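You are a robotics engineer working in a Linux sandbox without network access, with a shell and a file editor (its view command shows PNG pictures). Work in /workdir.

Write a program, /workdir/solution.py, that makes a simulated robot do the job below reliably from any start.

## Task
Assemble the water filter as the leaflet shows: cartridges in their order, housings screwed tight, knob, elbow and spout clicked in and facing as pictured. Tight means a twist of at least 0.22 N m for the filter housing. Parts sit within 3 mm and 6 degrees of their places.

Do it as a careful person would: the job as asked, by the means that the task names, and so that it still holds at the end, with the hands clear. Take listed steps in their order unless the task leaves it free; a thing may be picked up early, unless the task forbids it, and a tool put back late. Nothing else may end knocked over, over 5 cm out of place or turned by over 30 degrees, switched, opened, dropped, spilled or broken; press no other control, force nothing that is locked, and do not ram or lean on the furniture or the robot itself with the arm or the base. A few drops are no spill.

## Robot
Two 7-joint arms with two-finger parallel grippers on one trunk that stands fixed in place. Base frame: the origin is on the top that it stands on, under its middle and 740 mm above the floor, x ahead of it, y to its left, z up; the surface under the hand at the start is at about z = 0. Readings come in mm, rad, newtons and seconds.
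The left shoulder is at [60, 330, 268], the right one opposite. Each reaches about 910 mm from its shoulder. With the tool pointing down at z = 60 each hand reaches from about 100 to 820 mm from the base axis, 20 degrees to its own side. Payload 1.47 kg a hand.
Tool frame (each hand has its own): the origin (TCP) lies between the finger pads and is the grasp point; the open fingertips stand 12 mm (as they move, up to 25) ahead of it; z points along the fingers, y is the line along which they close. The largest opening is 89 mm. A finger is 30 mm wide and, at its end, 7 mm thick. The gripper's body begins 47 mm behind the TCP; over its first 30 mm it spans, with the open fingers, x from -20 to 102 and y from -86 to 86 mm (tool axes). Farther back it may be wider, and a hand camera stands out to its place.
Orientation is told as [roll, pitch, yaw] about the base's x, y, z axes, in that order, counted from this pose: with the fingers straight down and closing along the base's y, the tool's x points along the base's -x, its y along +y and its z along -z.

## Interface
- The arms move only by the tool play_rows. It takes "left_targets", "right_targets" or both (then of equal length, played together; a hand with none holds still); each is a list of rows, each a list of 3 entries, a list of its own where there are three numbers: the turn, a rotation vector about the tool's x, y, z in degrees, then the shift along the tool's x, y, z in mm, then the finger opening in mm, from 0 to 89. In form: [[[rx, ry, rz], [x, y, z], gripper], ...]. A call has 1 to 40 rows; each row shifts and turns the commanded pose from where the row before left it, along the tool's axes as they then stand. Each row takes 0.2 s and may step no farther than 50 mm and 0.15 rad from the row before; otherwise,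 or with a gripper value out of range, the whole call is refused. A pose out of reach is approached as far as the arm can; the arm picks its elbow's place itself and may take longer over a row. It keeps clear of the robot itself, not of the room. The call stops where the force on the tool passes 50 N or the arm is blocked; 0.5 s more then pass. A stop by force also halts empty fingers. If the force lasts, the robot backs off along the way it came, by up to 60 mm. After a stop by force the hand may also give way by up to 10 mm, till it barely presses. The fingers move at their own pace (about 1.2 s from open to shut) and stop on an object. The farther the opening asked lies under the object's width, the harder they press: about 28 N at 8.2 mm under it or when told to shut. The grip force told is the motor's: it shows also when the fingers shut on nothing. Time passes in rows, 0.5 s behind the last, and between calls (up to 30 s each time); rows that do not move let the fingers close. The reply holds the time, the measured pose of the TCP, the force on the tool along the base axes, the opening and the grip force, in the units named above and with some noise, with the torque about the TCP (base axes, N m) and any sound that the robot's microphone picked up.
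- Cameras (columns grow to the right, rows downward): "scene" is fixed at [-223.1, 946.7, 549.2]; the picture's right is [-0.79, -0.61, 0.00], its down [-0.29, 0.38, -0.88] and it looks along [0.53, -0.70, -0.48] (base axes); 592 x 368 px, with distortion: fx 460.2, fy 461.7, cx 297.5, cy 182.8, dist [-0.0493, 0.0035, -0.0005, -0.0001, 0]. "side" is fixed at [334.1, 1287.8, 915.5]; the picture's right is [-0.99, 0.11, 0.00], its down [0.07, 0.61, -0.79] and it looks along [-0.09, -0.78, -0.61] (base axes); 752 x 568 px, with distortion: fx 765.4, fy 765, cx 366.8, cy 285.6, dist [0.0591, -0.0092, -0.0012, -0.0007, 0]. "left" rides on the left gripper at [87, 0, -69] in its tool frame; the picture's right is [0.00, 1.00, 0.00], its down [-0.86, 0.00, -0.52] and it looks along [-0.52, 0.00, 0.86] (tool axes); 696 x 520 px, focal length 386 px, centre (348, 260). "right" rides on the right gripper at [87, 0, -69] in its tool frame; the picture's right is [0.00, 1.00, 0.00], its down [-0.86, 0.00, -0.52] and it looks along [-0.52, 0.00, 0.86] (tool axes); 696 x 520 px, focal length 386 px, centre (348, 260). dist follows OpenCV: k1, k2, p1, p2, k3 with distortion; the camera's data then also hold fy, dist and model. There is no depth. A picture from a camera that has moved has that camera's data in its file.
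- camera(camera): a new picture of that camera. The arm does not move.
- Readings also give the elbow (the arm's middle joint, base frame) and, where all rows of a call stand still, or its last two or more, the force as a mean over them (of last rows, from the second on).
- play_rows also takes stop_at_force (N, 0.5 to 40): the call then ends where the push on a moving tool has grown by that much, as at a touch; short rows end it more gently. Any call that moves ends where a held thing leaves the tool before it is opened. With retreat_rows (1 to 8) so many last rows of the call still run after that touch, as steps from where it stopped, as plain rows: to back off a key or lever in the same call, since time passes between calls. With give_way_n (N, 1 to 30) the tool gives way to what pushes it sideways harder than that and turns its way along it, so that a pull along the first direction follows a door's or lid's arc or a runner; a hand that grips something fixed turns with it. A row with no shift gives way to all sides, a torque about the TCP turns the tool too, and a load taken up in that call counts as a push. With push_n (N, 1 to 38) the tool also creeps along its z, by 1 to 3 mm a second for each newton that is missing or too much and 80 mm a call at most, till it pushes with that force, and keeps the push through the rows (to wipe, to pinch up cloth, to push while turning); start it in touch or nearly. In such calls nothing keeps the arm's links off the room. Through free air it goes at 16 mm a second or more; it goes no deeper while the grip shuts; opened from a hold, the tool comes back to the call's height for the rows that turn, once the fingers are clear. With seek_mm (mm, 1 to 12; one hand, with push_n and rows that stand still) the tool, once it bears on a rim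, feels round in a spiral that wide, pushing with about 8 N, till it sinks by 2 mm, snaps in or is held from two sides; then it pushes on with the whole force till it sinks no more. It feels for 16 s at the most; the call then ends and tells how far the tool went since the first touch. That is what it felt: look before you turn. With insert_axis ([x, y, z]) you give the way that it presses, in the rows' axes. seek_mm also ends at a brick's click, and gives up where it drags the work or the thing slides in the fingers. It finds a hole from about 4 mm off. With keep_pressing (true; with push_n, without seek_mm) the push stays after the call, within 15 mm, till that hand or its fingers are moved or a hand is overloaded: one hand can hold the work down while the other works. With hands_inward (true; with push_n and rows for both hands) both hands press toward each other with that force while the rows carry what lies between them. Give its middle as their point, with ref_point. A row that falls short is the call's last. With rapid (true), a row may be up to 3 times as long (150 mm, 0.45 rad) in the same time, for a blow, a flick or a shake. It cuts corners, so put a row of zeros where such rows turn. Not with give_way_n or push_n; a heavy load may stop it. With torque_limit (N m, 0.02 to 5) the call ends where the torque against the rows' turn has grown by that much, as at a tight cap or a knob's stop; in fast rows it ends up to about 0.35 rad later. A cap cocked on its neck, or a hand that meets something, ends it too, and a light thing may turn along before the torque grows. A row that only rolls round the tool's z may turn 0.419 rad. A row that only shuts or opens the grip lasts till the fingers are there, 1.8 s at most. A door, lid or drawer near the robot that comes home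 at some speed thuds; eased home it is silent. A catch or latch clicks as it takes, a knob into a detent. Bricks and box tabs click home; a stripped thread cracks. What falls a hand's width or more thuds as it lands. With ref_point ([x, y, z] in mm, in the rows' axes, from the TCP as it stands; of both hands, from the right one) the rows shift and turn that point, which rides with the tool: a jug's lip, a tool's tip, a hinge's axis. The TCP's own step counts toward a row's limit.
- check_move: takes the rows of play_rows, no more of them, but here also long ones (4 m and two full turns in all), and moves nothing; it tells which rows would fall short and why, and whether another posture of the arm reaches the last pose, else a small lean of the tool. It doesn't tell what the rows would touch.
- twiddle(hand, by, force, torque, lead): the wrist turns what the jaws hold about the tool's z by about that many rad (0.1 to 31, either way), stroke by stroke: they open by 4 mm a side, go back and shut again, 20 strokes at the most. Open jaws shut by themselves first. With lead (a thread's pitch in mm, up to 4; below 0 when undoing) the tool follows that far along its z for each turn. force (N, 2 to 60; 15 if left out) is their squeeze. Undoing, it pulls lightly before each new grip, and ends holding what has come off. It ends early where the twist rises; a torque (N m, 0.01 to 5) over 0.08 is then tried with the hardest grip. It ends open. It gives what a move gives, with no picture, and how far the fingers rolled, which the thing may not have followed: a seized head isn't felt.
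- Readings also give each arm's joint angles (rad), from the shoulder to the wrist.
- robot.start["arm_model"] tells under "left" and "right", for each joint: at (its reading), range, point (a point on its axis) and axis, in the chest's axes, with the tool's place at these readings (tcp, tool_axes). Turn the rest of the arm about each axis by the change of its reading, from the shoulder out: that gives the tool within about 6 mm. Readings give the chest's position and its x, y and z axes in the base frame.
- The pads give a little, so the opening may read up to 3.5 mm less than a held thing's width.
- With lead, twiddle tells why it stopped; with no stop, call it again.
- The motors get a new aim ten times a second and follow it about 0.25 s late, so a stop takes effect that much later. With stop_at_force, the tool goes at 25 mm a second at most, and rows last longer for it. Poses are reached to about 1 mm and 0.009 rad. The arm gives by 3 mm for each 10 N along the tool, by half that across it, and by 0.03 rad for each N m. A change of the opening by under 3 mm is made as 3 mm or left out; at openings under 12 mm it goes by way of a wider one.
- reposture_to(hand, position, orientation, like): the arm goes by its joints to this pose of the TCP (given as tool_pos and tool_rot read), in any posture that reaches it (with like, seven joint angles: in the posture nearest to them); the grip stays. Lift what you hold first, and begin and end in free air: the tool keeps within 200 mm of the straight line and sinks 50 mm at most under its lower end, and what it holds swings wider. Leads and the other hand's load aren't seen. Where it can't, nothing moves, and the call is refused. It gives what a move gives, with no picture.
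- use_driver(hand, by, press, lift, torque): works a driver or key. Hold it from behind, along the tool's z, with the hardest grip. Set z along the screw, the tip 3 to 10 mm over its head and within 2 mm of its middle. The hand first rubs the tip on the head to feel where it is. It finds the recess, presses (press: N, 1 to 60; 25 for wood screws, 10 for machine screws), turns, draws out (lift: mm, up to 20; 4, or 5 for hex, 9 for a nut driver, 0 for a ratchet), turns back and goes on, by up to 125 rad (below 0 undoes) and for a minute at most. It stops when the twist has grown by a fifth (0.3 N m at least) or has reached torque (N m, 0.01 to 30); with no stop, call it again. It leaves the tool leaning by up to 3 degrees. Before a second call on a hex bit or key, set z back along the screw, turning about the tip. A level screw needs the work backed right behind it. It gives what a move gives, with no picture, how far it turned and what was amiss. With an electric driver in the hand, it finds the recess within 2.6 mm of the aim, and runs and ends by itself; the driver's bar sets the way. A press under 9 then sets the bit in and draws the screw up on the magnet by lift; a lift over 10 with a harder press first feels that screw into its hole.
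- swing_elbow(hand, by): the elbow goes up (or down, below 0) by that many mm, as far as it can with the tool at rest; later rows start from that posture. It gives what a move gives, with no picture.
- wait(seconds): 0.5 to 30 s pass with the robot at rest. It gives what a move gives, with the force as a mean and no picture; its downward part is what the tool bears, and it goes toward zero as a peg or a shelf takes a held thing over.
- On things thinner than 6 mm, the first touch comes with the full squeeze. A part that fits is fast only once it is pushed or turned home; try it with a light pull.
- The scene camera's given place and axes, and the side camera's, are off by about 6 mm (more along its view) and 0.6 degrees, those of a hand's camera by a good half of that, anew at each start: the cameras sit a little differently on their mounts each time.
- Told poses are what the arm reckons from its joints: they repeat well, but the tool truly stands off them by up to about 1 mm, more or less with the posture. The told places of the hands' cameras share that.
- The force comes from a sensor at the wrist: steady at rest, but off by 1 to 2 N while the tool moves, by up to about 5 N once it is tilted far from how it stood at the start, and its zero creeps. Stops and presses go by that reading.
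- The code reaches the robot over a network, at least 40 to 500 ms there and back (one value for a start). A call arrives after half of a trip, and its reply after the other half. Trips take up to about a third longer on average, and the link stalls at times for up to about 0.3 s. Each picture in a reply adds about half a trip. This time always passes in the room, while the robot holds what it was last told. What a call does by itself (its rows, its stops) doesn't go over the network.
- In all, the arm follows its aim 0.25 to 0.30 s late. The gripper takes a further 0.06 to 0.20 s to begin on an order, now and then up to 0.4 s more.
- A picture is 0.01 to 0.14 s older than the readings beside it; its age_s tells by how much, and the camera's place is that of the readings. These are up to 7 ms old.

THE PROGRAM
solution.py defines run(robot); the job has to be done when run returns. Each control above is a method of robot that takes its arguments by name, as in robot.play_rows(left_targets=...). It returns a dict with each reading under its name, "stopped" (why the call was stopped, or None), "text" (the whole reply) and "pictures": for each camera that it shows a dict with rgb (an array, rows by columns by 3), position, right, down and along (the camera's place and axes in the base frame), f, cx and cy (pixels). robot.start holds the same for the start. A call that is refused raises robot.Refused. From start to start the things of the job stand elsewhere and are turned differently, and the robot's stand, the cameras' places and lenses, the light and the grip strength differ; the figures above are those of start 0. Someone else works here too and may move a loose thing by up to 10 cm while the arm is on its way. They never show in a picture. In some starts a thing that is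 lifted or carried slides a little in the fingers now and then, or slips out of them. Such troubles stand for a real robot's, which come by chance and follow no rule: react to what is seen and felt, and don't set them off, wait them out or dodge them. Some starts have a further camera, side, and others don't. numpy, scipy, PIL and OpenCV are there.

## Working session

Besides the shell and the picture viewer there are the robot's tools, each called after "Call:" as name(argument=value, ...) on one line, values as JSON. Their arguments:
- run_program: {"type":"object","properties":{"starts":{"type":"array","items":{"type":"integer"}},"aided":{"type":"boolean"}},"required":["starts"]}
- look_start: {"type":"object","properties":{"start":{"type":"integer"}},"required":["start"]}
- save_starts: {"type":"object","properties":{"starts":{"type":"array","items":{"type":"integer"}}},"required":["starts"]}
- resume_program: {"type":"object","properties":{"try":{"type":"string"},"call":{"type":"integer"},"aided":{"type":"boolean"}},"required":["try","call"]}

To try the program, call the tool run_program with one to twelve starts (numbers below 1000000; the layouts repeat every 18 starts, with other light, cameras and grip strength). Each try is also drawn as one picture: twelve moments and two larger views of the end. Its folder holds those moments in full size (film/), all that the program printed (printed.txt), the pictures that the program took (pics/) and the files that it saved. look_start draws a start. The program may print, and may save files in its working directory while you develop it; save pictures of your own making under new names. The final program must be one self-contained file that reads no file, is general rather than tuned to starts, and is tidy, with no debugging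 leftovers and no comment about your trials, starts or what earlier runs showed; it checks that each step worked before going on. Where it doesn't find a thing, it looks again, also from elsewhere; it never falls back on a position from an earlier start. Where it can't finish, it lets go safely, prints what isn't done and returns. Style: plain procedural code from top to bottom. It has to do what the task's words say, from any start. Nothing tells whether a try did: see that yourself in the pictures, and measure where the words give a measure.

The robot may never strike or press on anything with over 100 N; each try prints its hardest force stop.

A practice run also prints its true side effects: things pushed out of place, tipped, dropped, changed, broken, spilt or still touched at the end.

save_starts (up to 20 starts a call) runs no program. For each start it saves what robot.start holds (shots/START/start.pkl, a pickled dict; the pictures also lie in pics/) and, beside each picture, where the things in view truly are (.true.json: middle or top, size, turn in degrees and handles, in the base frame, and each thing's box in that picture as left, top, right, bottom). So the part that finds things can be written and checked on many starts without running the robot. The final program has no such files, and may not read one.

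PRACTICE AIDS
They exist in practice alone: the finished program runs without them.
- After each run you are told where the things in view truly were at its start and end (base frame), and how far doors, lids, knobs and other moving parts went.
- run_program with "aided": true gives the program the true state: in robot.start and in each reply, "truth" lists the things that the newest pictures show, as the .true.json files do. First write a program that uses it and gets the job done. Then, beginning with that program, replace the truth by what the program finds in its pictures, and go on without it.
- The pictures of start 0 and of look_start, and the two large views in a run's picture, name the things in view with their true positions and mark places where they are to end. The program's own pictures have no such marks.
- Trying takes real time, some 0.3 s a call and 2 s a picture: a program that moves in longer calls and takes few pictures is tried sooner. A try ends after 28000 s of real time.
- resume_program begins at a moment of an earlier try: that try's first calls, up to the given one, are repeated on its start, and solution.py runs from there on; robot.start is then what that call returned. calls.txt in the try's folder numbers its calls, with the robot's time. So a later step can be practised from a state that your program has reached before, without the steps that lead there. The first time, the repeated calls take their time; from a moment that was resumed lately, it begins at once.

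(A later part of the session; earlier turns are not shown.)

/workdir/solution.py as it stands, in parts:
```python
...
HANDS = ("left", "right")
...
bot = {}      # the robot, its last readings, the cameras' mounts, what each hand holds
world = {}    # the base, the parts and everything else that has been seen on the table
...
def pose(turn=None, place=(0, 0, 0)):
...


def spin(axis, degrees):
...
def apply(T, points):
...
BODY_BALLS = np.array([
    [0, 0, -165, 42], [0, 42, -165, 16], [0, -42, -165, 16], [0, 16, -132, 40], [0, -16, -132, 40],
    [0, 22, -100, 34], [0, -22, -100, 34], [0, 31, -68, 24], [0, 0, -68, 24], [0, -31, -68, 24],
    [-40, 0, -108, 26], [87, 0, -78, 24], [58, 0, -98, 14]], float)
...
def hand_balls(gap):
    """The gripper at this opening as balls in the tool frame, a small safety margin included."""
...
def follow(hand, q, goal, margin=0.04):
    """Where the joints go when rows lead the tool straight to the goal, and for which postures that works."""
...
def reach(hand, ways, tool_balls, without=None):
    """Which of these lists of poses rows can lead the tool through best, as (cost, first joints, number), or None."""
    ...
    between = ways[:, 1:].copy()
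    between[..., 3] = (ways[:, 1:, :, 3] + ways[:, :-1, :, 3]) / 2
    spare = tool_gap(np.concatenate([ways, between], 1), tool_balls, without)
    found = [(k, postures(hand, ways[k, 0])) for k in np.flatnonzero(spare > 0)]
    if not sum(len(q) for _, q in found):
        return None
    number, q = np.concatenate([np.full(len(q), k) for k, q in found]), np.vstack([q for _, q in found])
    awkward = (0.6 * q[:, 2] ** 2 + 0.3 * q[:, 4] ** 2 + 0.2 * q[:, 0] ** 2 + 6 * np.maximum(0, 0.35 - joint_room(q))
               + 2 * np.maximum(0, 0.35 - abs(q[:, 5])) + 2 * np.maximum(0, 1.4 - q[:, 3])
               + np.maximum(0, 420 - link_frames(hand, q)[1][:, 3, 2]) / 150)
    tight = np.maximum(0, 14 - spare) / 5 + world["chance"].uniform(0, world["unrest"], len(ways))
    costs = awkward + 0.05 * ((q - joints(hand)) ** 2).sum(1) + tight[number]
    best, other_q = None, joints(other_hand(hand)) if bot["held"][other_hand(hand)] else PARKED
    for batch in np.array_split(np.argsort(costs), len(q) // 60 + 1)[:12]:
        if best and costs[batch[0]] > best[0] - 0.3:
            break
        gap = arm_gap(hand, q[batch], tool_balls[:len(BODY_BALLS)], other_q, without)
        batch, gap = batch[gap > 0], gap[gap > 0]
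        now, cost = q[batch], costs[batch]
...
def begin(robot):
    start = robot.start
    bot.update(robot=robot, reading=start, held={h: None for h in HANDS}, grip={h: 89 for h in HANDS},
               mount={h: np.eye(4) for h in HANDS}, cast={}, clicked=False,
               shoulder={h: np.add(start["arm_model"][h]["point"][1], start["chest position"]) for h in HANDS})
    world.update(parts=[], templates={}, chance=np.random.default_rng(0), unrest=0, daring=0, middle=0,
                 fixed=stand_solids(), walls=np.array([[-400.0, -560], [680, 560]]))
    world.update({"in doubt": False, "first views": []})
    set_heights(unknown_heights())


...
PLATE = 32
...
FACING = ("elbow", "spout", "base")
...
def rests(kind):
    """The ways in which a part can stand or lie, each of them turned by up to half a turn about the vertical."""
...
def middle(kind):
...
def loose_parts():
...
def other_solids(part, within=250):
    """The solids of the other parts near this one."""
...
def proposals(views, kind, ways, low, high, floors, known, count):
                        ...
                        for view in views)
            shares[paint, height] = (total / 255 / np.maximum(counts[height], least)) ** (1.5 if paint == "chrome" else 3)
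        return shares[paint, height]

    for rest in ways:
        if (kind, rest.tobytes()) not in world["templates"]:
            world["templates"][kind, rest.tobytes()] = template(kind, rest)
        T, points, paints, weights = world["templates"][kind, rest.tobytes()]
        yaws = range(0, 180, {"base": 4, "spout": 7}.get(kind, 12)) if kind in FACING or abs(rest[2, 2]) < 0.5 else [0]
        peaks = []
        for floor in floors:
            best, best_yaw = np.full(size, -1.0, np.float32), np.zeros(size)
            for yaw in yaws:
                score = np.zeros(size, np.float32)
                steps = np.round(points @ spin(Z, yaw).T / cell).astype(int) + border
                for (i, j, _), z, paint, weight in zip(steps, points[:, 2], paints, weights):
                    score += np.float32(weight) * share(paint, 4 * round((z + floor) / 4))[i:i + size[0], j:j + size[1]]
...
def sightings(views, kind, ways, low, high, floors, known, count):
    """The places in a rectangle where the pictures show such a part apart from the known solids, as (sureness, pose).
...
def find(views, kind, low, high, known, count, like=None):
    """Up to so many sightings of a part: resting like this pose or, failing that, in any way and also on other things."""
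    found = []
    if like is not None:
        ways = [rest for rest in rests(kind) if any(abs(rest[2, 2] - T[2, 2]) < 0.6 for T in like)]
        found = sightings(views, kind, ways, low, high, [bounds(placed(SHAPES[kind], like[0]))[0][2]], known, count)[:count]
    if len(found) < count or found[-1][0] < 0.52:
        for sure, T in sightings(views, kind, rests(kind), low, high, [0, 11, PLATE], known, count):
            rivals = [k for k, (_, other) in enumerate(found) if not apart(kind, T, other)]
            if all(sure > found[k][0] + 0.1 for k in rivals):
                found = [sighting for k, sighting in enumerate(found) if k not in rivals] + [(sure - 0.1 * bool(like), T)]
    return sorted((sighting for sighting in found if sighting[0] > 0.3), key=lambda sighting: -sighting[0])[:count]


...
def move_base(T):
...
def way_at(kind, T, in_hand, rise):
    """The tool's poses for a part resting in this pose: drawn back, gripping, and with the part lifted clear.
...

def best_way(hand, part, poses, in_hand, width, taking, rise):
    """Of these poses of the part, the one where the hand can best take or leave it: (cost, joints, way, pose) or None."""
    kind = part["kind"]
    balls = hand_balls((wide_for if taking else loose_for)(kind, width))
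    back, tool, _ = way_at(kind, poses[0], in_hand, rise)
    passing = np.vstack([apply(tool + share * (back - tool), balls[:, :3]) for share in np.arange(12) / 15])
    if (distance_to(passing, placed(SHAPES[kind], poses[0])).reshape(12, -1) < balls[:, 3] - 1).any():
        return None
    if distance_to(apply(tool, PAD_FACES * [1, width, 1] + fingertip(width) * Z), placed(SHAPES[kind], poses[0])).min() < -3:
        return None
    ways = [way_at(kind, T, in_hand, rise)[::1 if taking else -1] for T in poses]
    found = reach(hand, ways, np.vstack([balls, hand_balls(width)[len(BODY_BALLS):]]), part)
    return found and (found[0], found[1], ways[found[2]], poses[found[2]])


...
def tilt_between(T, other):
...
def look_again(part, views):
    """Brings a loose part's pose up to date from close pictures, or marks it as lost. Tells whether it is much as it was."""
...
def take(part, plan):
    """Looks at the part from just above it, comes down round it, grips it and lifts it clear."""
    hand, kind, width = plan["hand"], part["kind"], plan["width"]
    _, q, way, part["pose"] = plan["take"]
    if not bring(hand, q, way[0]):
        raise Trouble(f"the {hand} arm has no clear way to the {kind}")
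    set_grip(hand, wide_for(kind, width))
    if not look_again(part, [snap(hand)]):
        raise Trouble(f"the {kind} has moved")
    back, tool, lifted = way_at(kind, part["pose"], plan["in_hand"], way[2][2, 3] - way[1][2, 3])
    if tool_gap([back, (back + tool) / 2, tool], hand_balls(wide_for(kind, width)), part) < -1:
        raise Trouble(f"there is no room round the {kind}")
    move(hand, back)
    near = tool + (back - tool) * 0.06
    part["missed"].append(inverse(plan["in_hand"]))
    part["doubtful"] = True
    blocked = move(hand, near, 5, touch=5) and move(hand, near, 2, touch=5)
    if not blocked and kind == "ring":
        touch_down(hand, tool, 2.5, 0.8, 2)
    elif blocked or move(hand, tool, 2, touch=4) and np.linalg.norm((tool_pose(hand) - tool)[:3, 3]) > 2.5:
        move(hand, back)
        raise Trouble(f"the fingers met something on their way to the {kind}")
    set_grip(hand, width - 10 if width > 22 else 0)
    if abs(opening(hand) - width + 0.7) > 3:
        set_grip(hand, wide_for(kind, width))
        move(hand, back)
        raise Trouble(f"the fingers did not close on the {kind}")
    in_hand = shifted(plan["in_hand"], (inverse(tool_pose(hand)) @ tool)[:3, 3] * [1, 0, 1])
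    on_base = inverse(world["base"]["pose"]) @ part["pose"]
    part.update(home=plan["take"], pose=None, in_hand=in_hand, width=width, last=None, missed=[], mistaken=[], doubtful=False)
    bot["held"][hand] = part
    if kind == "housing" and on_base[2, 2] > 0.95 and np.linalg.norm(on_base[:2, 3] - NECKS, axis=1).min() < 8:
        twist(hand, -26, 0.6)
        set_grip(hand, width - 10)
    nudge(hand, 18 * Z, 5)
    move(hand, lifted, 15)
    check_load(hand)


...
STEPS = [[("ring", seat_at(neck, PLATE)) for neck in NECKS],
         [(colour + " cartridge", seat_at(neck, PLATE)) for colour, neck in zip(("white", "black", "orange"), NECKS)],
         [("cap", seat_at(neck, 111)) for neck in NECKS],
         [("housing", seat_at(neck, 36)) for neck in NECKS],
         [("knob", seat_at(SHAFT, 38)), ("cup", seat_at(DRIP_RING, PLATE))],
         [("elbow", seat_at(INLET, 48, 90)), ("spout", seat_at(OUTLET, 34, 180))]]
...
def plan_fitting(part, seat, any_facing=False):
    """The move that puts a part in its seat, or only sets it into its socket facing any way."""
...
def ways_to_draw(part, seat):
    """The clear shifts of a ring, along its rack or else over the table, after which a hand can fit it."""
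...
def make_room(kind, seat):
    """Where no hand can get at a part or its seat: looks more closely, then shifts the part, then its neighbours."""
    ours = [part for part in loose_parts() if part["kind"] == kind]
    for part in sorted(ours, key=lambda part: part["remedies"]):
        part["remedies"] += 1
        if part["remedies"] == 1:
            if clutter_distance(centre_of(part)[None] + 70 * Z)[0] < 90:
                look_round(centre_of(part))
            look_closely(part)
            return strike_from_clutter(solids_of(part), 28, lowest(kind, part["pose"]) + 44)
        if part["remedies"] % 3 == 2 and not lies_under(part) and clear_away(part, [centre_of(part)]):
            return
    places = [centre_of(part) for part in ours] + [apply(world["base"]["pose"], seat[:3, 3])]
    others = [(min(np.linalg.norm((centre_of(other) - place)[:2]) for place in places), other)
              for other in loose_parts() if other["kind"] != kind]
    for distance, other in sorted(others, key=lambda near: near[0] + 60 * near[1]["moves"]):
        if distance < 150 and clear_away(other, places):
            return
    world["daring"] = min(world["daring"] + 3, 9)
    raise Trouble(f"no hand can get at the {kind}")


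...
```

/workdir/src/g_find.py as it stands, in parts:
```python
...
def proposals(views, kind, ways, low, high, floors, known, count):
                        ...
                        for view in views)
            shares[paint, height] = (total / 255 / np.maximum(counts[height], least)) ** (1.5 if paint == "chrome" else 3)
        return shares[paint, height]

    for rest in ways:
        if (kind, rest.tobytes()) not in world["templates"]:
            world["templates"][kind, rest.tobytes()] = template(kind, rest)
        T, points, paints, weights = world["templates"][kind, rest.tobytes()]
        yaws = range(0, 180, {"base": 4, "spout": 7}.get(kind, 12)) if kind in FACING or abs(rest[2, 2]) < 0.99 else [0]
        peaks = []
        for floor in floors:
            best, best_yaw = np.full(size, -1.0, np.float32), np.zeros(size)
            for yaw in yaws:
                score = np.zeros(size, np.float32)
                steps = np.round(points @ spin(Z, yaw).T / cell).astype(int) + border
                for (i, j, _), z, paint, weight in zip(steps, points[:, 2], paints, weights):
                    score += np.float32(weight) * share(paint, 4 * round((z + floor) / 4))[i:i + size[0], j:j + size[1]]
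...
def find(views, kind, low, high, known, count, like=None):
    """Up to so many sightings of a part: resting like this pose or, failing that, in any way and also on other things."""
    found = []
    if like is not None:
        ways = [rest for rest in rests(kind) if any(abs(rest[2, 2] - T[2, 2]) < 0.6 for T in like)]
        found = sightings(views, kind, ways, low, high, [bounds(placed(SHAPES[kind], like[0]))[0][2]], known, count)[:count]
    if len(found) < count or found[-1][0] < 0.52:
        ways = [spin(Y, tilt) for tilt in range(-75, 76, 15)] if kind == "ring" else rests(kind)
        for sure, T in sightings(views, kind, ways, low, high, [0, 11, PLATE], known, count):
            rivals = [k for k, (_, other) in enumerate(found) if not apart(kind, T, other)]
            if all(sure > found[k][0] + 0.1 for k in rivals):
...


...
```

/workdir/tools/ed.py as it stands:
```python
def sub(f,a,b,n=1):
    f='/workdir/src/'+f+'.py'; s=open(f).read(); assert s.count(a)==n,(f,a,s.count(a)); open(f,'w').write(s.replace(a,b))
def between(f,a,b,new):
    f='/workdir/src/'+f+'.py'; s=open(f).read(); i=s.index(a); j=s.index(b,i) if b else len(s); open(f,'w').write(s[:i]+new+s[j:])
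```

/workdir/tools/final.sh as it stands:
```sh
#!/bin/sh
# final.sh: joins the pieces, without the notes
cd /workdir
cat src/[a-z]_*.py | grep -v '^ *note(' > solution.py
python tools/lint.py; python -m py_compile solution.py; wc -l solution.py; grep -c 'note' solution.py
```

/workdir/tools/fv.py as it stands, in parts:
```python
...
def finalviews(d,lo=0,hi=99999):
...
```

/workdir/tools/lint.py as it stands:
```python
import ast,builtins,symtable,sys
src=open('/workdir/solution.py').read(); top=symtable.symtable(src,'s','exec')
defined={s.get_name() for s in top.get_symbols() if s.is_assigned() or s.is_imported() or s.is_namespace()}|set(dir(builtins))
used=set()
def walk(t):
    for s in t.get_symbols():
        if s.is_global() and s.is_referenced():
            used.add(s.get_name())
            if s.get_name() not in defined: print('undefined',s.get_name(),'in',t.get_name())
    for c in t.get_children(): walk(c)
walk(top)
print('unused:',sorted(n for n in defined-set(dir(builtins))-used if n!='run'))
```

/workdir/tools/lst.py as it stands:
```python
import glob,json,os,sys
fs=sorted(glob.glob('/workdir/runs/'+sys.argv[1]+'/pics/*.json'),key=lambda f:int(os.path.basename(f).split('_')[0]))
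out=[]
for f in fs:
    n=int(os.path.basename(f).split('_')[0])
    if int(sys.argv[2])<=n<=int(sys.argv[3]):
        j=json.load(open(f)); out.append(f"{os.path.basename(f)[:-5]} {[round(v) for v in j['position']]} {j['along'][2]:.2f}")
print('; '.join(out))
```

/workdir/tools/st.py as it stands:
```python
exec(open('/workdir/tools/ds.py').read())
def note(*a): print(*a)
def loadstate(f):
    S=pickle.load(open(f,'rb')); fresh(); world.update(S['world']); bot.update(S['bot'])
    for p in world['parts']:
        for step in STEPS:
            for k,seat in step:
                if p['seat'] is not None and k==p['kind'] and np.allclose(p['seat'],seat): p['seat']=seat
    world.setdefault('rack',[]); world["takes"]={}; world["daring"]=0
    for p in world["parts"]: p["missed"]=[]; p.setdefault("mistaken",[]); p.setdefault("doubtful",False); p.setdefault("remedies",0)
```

Call:
resume_program(try="043_start186", call=163)

```text
start 186: the program ran to its end; ended at 339 s after 25 calls; force stops 0; side effects: wf ring0 is still touched; picture: runs/048_start186/film.png
truly, at the start (base frame, mm): filter base middle [322.0, 6.0, 29.0], turned -93.0 degrees; sealing ring middle [156.0, 373.0, 13.0], turned 84.0 degrees; sediment cartridge middle [40.0, 162.0, 43.0], turned -22.0 degrees; cartridge cap middle [429.0, 325.0, 6.0], turned 21.0 degrees; sealing ring middle [239.0, 364.0, 13.0], turned 84.0 degrees; carbon cartridge middle [401.0, 460.0, 43.0], turned 155.0 degrees; cartridge cap middle [195.0, 230.0, 6.0], turned 51.0 degrees; sealing ring middle [321.0, 355.0, 13.0], turned 84.0 degrees; mineral cartridge middle [468.0, 175.0, 43.0], turned 99.0 degrees; cartridge cap middle [485.0, 60.0, 6.0], turned 27.0 degrees; drip cup middle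 [101.0, -70.0, 10.0], turned 43.0 degrees; filter housing middle [539.0, -237.0, 26.0], turned 88.0 degrees; filter housing middle [170.0, 104.0, 26.0], turned -98.0 degrees; filter housing middle [480.0, -49.0, 26.0], turned -86.0 degrees; filter spout middle [359.0, -282.0, 88.0], turned -98.0 degrees; inlet elbow middle [181.0, -88.0, 8.0], turned -26.0 degrees
truly, at the end (base frame, mm): filter base middle [323.0, 6.0, 29.0], turned -92.0 degrees; sealing ring middle [349.0, -40.0, 48.0], turned -98.0 degrees; sediment cartridge middle [40.0, 162.0, 43.0], turned -22.0 degrees; cartridge cap middle [429.0, 325.0, 6.0], turned 21.0 degrees; sealing ring middle [344.0, 22.0, 34.0], turned -109.0 degrees; carbon cartridge middle [401.0, 460.0, 43.0], turned 155.0 degrees; cartridge cap middle [195.0, 230.0, 6.0], turned 51.0 degrees; sealing ring middle [347.0, 104.0, 34.0], turned 9.0 degrees; mineral cartridge middle [468.0, 175.0, 43.0], turned 99.0 degrees; cartridge cap middle [485.0, 60.0, 6.0], turned 27.0 degrees; drip cup middle [101.0, -70.0, 10.0], turned 43.0 degrees; filter housing middle [539.0, -237.0, 26.0], turned 88.0 degrees; filter housing middle [170.0, 104.0, 26.0], turned -98.0 degrees; filter housing middle [480.0, -49.0, 26.0], turned -86.0 degrees; filter spout middle [359.0, -282.0, 88.0], turned -98.0 degrees; inlet elbow middle [181.0, -88.0, 8.0], turned -26.0 degrees
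```

```bash
cd /workdir && cp dev/final_042.py solution.py; cut -c1-170 runs/048_start186/printed.txt | grep -v '^  \|^Trace\|^$' | head -60; python3 tools/lst.py 048_start186 0 999 | cut -c1-700
```

```text
#12 t313 look_again ring 4 0.74 [-0.4 0.4 -0.5] 1.02
#12 t313 look_again ring 4 0.73 [0.0 -0.0 -0.0] 0.03
#12 t313 tilt 34.89
#12 t313 == MOVE ring right table 11.84 lean 21>50 [340.8 -35.4 47.5] -> [114.9 -183.6 14.5]
#18 t326 look_again ring 1 0.99 [-0.1 -0.1 0.3] 0.90
#22 t337 grip ring 32.40 6.60 [-5.5 1.6 0.8]
the right hand was stopped: stopped in row 5 (right hand): the held thing left the tool; the commanded pose is now the measured one 21.6
<run_path>.Trouble: the right hand was stopped: stopped in row 5 (right hand): the held thing left the tool; the commanded pose is now the measured one
During handling of the above exception, another exception occurred:
SystemError
#25 t339 END
196_left [442, 127, 310] -0.84; 199_left [461, 85, 308] -0.84; 202_left [222, 85, 309] -0.84; 205_left [222, -155, 308] -0.84; 208_left [462, -155, 308] -0.84; 215_right [308, 93, 215] -0.64; 221_right [317, 72, 97] -0.62; 223_right [322, 70, 115] -0.63
```

```bash
cd /workdir && rm -rf src_wide && mv src src_wide && cp -r src_042 src && cat > /tmp/e5.py <<'E'
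exec(open('/workdir/tools/ed.py').read())
sub('b_arm','''               + 2 * np.maximum(0, 0.35 - abs(q[:, 5])) + 2 * np.maximum(0, 1.4 - q[:, 3])
''','''               + 2 * np.maximum(0, 0.35 - abs(q[:, 5])) + 2 * np.maximum(0, 1.4 - q[:, 3])
               + sum(2 * (abs(q - failed).max(1) < 0.4) for failed in world["failed postures"])
''')
sub('d_look','''world.update({"in doubt": False, "first views": []})''','''world.update({"in doubt": False, "first views": [], "failed postures": []})''')
sub('j_work','''    part["doubtful"] = True
    blocked =''','''    world["failed postures"].append(q)
    part["doubtful"] = True
    blocked =''')
sub('j_work','''    bot["held"][hand] = part
    if kind == "housing" and''','''    bot["held"][hand], world["failed postures"] = part, []
    if kind == "housing" and''')
sub('j_work','''    """Looks at the part from just above it, comes down round it, grips it and lifts it clear."""''','''    """Looks at the part from just above it, comes down round it, grips it and lifts it clear.

    Till the grip holds, it and its posture count as failed, so that a new attempt goes about it differently.
    """''')
sub('g_find','''if kind in FACING or abs(rest[2, 2]) < 0.5 else [0]''','''if kind in FACING or abs(rest[2, 2]) < 0.99 else [0]''')
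sub('g_find','''        for sure, T in sightings(views, kind, rests(kind), low, high, [0, 11, PLATE], known, count):''','''        ways = [spin(Y, tilt) for tilt in range(-75, 76, 15)] if kind == "ring" else rests(kind)
        for sure, T in sightings(views, kind, ways, low, high, [0, 11, PLATE], known, count):''')
E
python3 /tmp/e5.py; cat > tools/t61.py <<'E'
exec(open('/workdir/tools/fv.py').read())
loadstate('/workdir/runs/045_start186/state_73.pkl'); world["failed postures"]=[]; world["templates"]={}
rings=[p for p in world['parts'] if p['kind']=='ring']
for p,(k,seat) in zip(rings[1:],STEPS[0][:2]): p['seat']=seat; p['pose']=world['base']['pose']@seat
r=rings[0]; r['pose']=None; seat=STEPS[0][2][1]
V=finalviews('043_start186',209,215)
last=np.array([318,-56.]); F=find(V,'ring',last-220,last+220,other_solids(r),4)
for s,T in F: print('%.2f'%s,apply(T,middle('ring')),'tilt %.0f'%tilt_between(T,np.eye(4)))
r['pose']=F[0][1]; look_again(r,finalviews('043_start186',196,205))
bot['reading'].update({h+'_tool_rot':[0,0,0] for h in HANDS})
for d in (0,3,6,9):
    world['daring']=d; world['takes']={}; p=plan_fitting(r,seat); print('daring',d,p and (p['hand'],p['take'][2][1][:3,3]))
world['daring']=0
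r['pose']=pose(None,[161,383,11]); move_base(pose(None,[245,95,0]))
for p in loose_parts():
    if p is not r: p['pose']=None
for k in range(5):
    world['takes']={}; p=plan_fitting(r,seat); q=p['take'][1]
    print(p['hand'],'%.1f'%p['cost'],p['take'][2][1][:3,3],q,follow(p['hand'],q,p['take'][2][1])[0][0][3]); world["failed postures"].append(q)
E
timeout 120 python3 tools/t61.py 2>&1 | tail -16; tools/final.sh; diff dev/final_042.py solution.py
```

```text
0.82 [335.   -69.92  45.22] tilt 29
look_again ring 4 0.6971080669710806 [ 0.09 -0.31 -0.36] 1.5467071582548426
daring 0 None
daring 3 None
daring 6 ('right', array([346.86, -55.59,  77.26]))
daring 9 ('right', array([346.86, -55.59,  77.26]))
Traceback (most recent call last):
  File "/workdir/tools/t61.py", line 18, in <module>
    world['takes']={}; p=plan_fitting(r,seat); q=p['take'][1]
                                                 ~^^^^^^^^
TypeError: 'NoneType' object is not subscriptable
unused: []
2251 solution.py
1
304a305
>                + sum(2 * (abs(q - failed).max(1) < 0.4) for failed in world["failed postures"])
563c564
<     world.update({"in doubt": False, "first views": []})
---
>     world.update({"in doubt": False, "first views": [], "failed postures": []})
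964c965
<         yaws = range(0, 180, {"base": 4, "spout": 7}.get(kind, 12)) if kind in FACING or abs(rest[2, 2]) < 0.5 else [0]
---
>         yaws = range(0, 180, {"base": 4, "spout": 7}.get(kind, 12)) if kind in FACING or abs(rest[2, 2]) < 0.99 else [0]
1105c1106,1107
<         for sure, T in sightings(views, kind, rests(kind), low, high, [0, 11, PLATE], known, count):
---
>         ways = [spin(Y, tilt) for tilt in range(-75, 76, 15)] if kind == "ring" else rests(kind)
>         for sure, T in sightings(views, kind, ways, low, high, [0, 11, PLATE], known, count):
1605c1607,1610
<     """Looks at the part from just above it, comes down round it, grips it and lifts it clear."""
---
>     """Looks at the part from just above it, comes down round it, grips it and lifts it clear.
> 
>     Till the grip holds, it and its posture count as failed, so that a new attempt goes about it differently.
>     """
1618a1624
>     world["failed postures"].append(q)
1634c1640
<     bot["held"][hand] = part
---
>     bot["held"][hand], world["failed postures"] = part, []
```

```bash
cd /workdir && sed -i 's/^r\[.pose.\]=pose(None,\[161,383,11\]);/set_heights(world["heights"]*0); r["pose"]=pose(None,[161.5,383.5,11]);/' tools/t61.py && timeout 100 python3 tools/t61.py 2>&1 | tail -6; grep -n note solution.py
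```

```text
daring 9 ('right', array([346.86, -55.59,  77.26]))
left 11.4 [166.94 403.78  36.23] [ 0.36 -0.78 -0.54  2.82  2.71 -1.06 -0.09] 2.9675076214971914
left 12.0 [166.94 403.78  36.23] [ 0.79 -1.05 -0.71  2.87  2.51 -1.26  0.35] 3.0678424364462784
left 13.0 [166.94 403.78  36.23] [-0.04 -0.64 -0.34  2.79  2.9  -0.98 -0.44] 2.9258983750983223
left 13.4 [166.94 403.78  36.23] [ 0.36 -0.78 -0.54  2.82  2.71 -1.06 -0.09] 2.9675076214971914
left 14.0 [166.94 403.78  36.23] [ 0.79 -1.05 -0.71  2.87  2.51 -1.26  0.35] 3.0678424364462784
513:    """Takes a picture with a hand's camera and notes how the robot stood."""
```

```bash
cd /workdir && cat > /tmp/e6.py <<'E'
exec(open('/workdir/tools/ed.py').read())
sub('b_arm','''               + sum(2 * (abs(q - failed).max(1) < 0.4) for failed in world["failed postures"])
''','')
sub('d_look','"failed postures"','"failed grips"')
sub('j_work','''    world["failed postures"].append(q)''','''    world["failed grips"].append(tool[:3, 3])''')
sub('j_work','''world["failed postures"] = part, []''','''world["failed grips"] = part, []''')
sub('j_work','''Till the grip holds, it and its posture count as failed, so that''','''Till the grip holds, it counts as failed, so that''')
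sub('i_plan','''def best_way(hand,''','''def is_given_up(kind, tool):
    """Whether a grip on a ring has failed twice in this place. There are others round its wall, and it can be drawn along."""
    return kind == "ring" and sum(np.linalg.norm(tool[:3, 3] - place) < 8 for place in world["failed grips"]) > 1


def best_way(hand,''')
sub('i_plan','''    ways = [way_at(kind, T, in_hand, rise)[::1 if taking else -1] for T in poses]
    found = reach(hand, ways, np.vstack([balls, hand_balls(width)[len(BODY_BALLS):]]), part)
''','''    poses = [T for T in poses if not (taking and is_given_up(kind, way_at(kind, T, in_hand, rise)[1]))]
    ways = [way_at(kind, T, in_hand, rise)[::1 if taking else -1] for T in poses]
    found = reach(hand, ways, np.vstack([balls, hand_balls(width)[len(BODY_BALLS):]]), part) if ways else None
''')
sub('k_main','''    world["daring"] = min(world["daring"] + 3, 9)
''','''    world["daring"], world["failed grips"] = min(world["daring"] + 3, 9), []
''')
E
python3 /tmp/e6.py; python3 - <<'E'
s=open('/workdir/tools/t61.py').read().replace('failed postures','failed grips')
s=s[:s.index('for k in range(5):')]+'''world['rack']=[np.array([161,383,13.]),np.array([242,398,13.]),np.array([324,414,13.])]
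for k in range(6):
    world['takes']={}; p=plan_fitting(r,seat)
    if not p:
        print('none; draw by',next(ways_to_draw(r,seat),None)); break
    print(p['hand'],'%.1f'%p['cost'],p['take'][2][1][:3,3]); world["failed grips"].append(p['take'][2][1][:3,3])
'''
open('/workdir/tools/t61.py','w').write(s)
E
timeout 100 python3 tools/t61.py 2>&1 | tail -8; tools/final.sh; diff dev/final_042.py solution.py; awk 'length>130' solution.py | wc -l
```

```text
look_again ring 4 0.6971080669710806 [ 0.09 -0.31 -0.36] 1.5467071582548426
daring 0 None
daring 3 None
daring 6 ('right', array([346.86, -55.59,  77.26]))
daring 9 ('right', array([346.86, -55.59,  77.26]))
left 11.4 [166.94 403.78  36.23]
left 11.4 [166.94 403.78  36.23]
none; draw by [80.5 14.5  0. ]
unused: []
2256 solution.py
1
563c563
<     world.update({"in doubt": False, "first views": []})
---
>     world.update({"in doubt": False, "first views": [], "failed grips": []})
964c964
<         yaws = range(0, 180, {"base": 4, "spout": 7}.get(kind, 12)) if kind in FACING or abs(rest[2, 2]) < 0.5 else [0]
---
>         yaws = range(0, 180, {"base": 4, "spout": 7}.get(kind, 12)) if kind in FACING or abs(rest[2, 2]) < 0.99 else [0]
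1105c1105,1106
<         for sure, T in sightings(views, kind, rests(kind), low, high, [0, 11, PLATE], known, count):
---
>         ways = [spin(Y, tilt) for tilt in range(-75, 76, 15)] if kind == "ring" else rests(kind)
>         for sure, T in sightings(views, kind, ways, low, high, [0, 11, PLATE], known, count):
1425a1427,1431
> def is_given_up(kind, tool):
>     """Whether a grip on a ring has failed twice in this place. There are others round its wall, and it can be drawn along."""
>     return kind == "ring" and sum(np.linalg.norm(tool[:3, 3] - place) < 8 for place in world["failed grips"]) > 1
> 
> 
1435a1442
>     poses = [T for T in poses if not (taking and is_given_up(kind, way_at(kind, T, in_hand, rise)[1]))]
1437c1444
<     found = reach(hand, ways, np.vstack([balls, hand_balls(width)[len(BODY_BALLS):]]), part)
---
>     found = reach(hand, ways, np.vstack([balls, hand_balls(width)[len(BODY_BALLS):]]), part) if ways else None
1605c1612,1615
<     """Looks at the part from just above it, comes down round it, grips it and lifts it clear."""
---
>     """Looks at the part from just above it, comes down round it, grips it and lifts it clear.
> 
>     Till the grip holds, it counts as failed, so that a new attempt goes about it differently.
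>     """
1618a1629
>     world["failed grips"].append(tool[:3, 3])
1634c1645
<     bot["held"][hand] = part
---
>     bot["held"][hand], world["failed grips"] = part, []
2115c2126
<     world["daring"] = min(world["daring"] + 3, 9)
---
>     world["daring"], world["failed grips"] = min(world["daring"] + 3, 9), []
0
```

```bash
cd /workdir && cp solution.py dev/final_049.py
```

```text
(no output)
```

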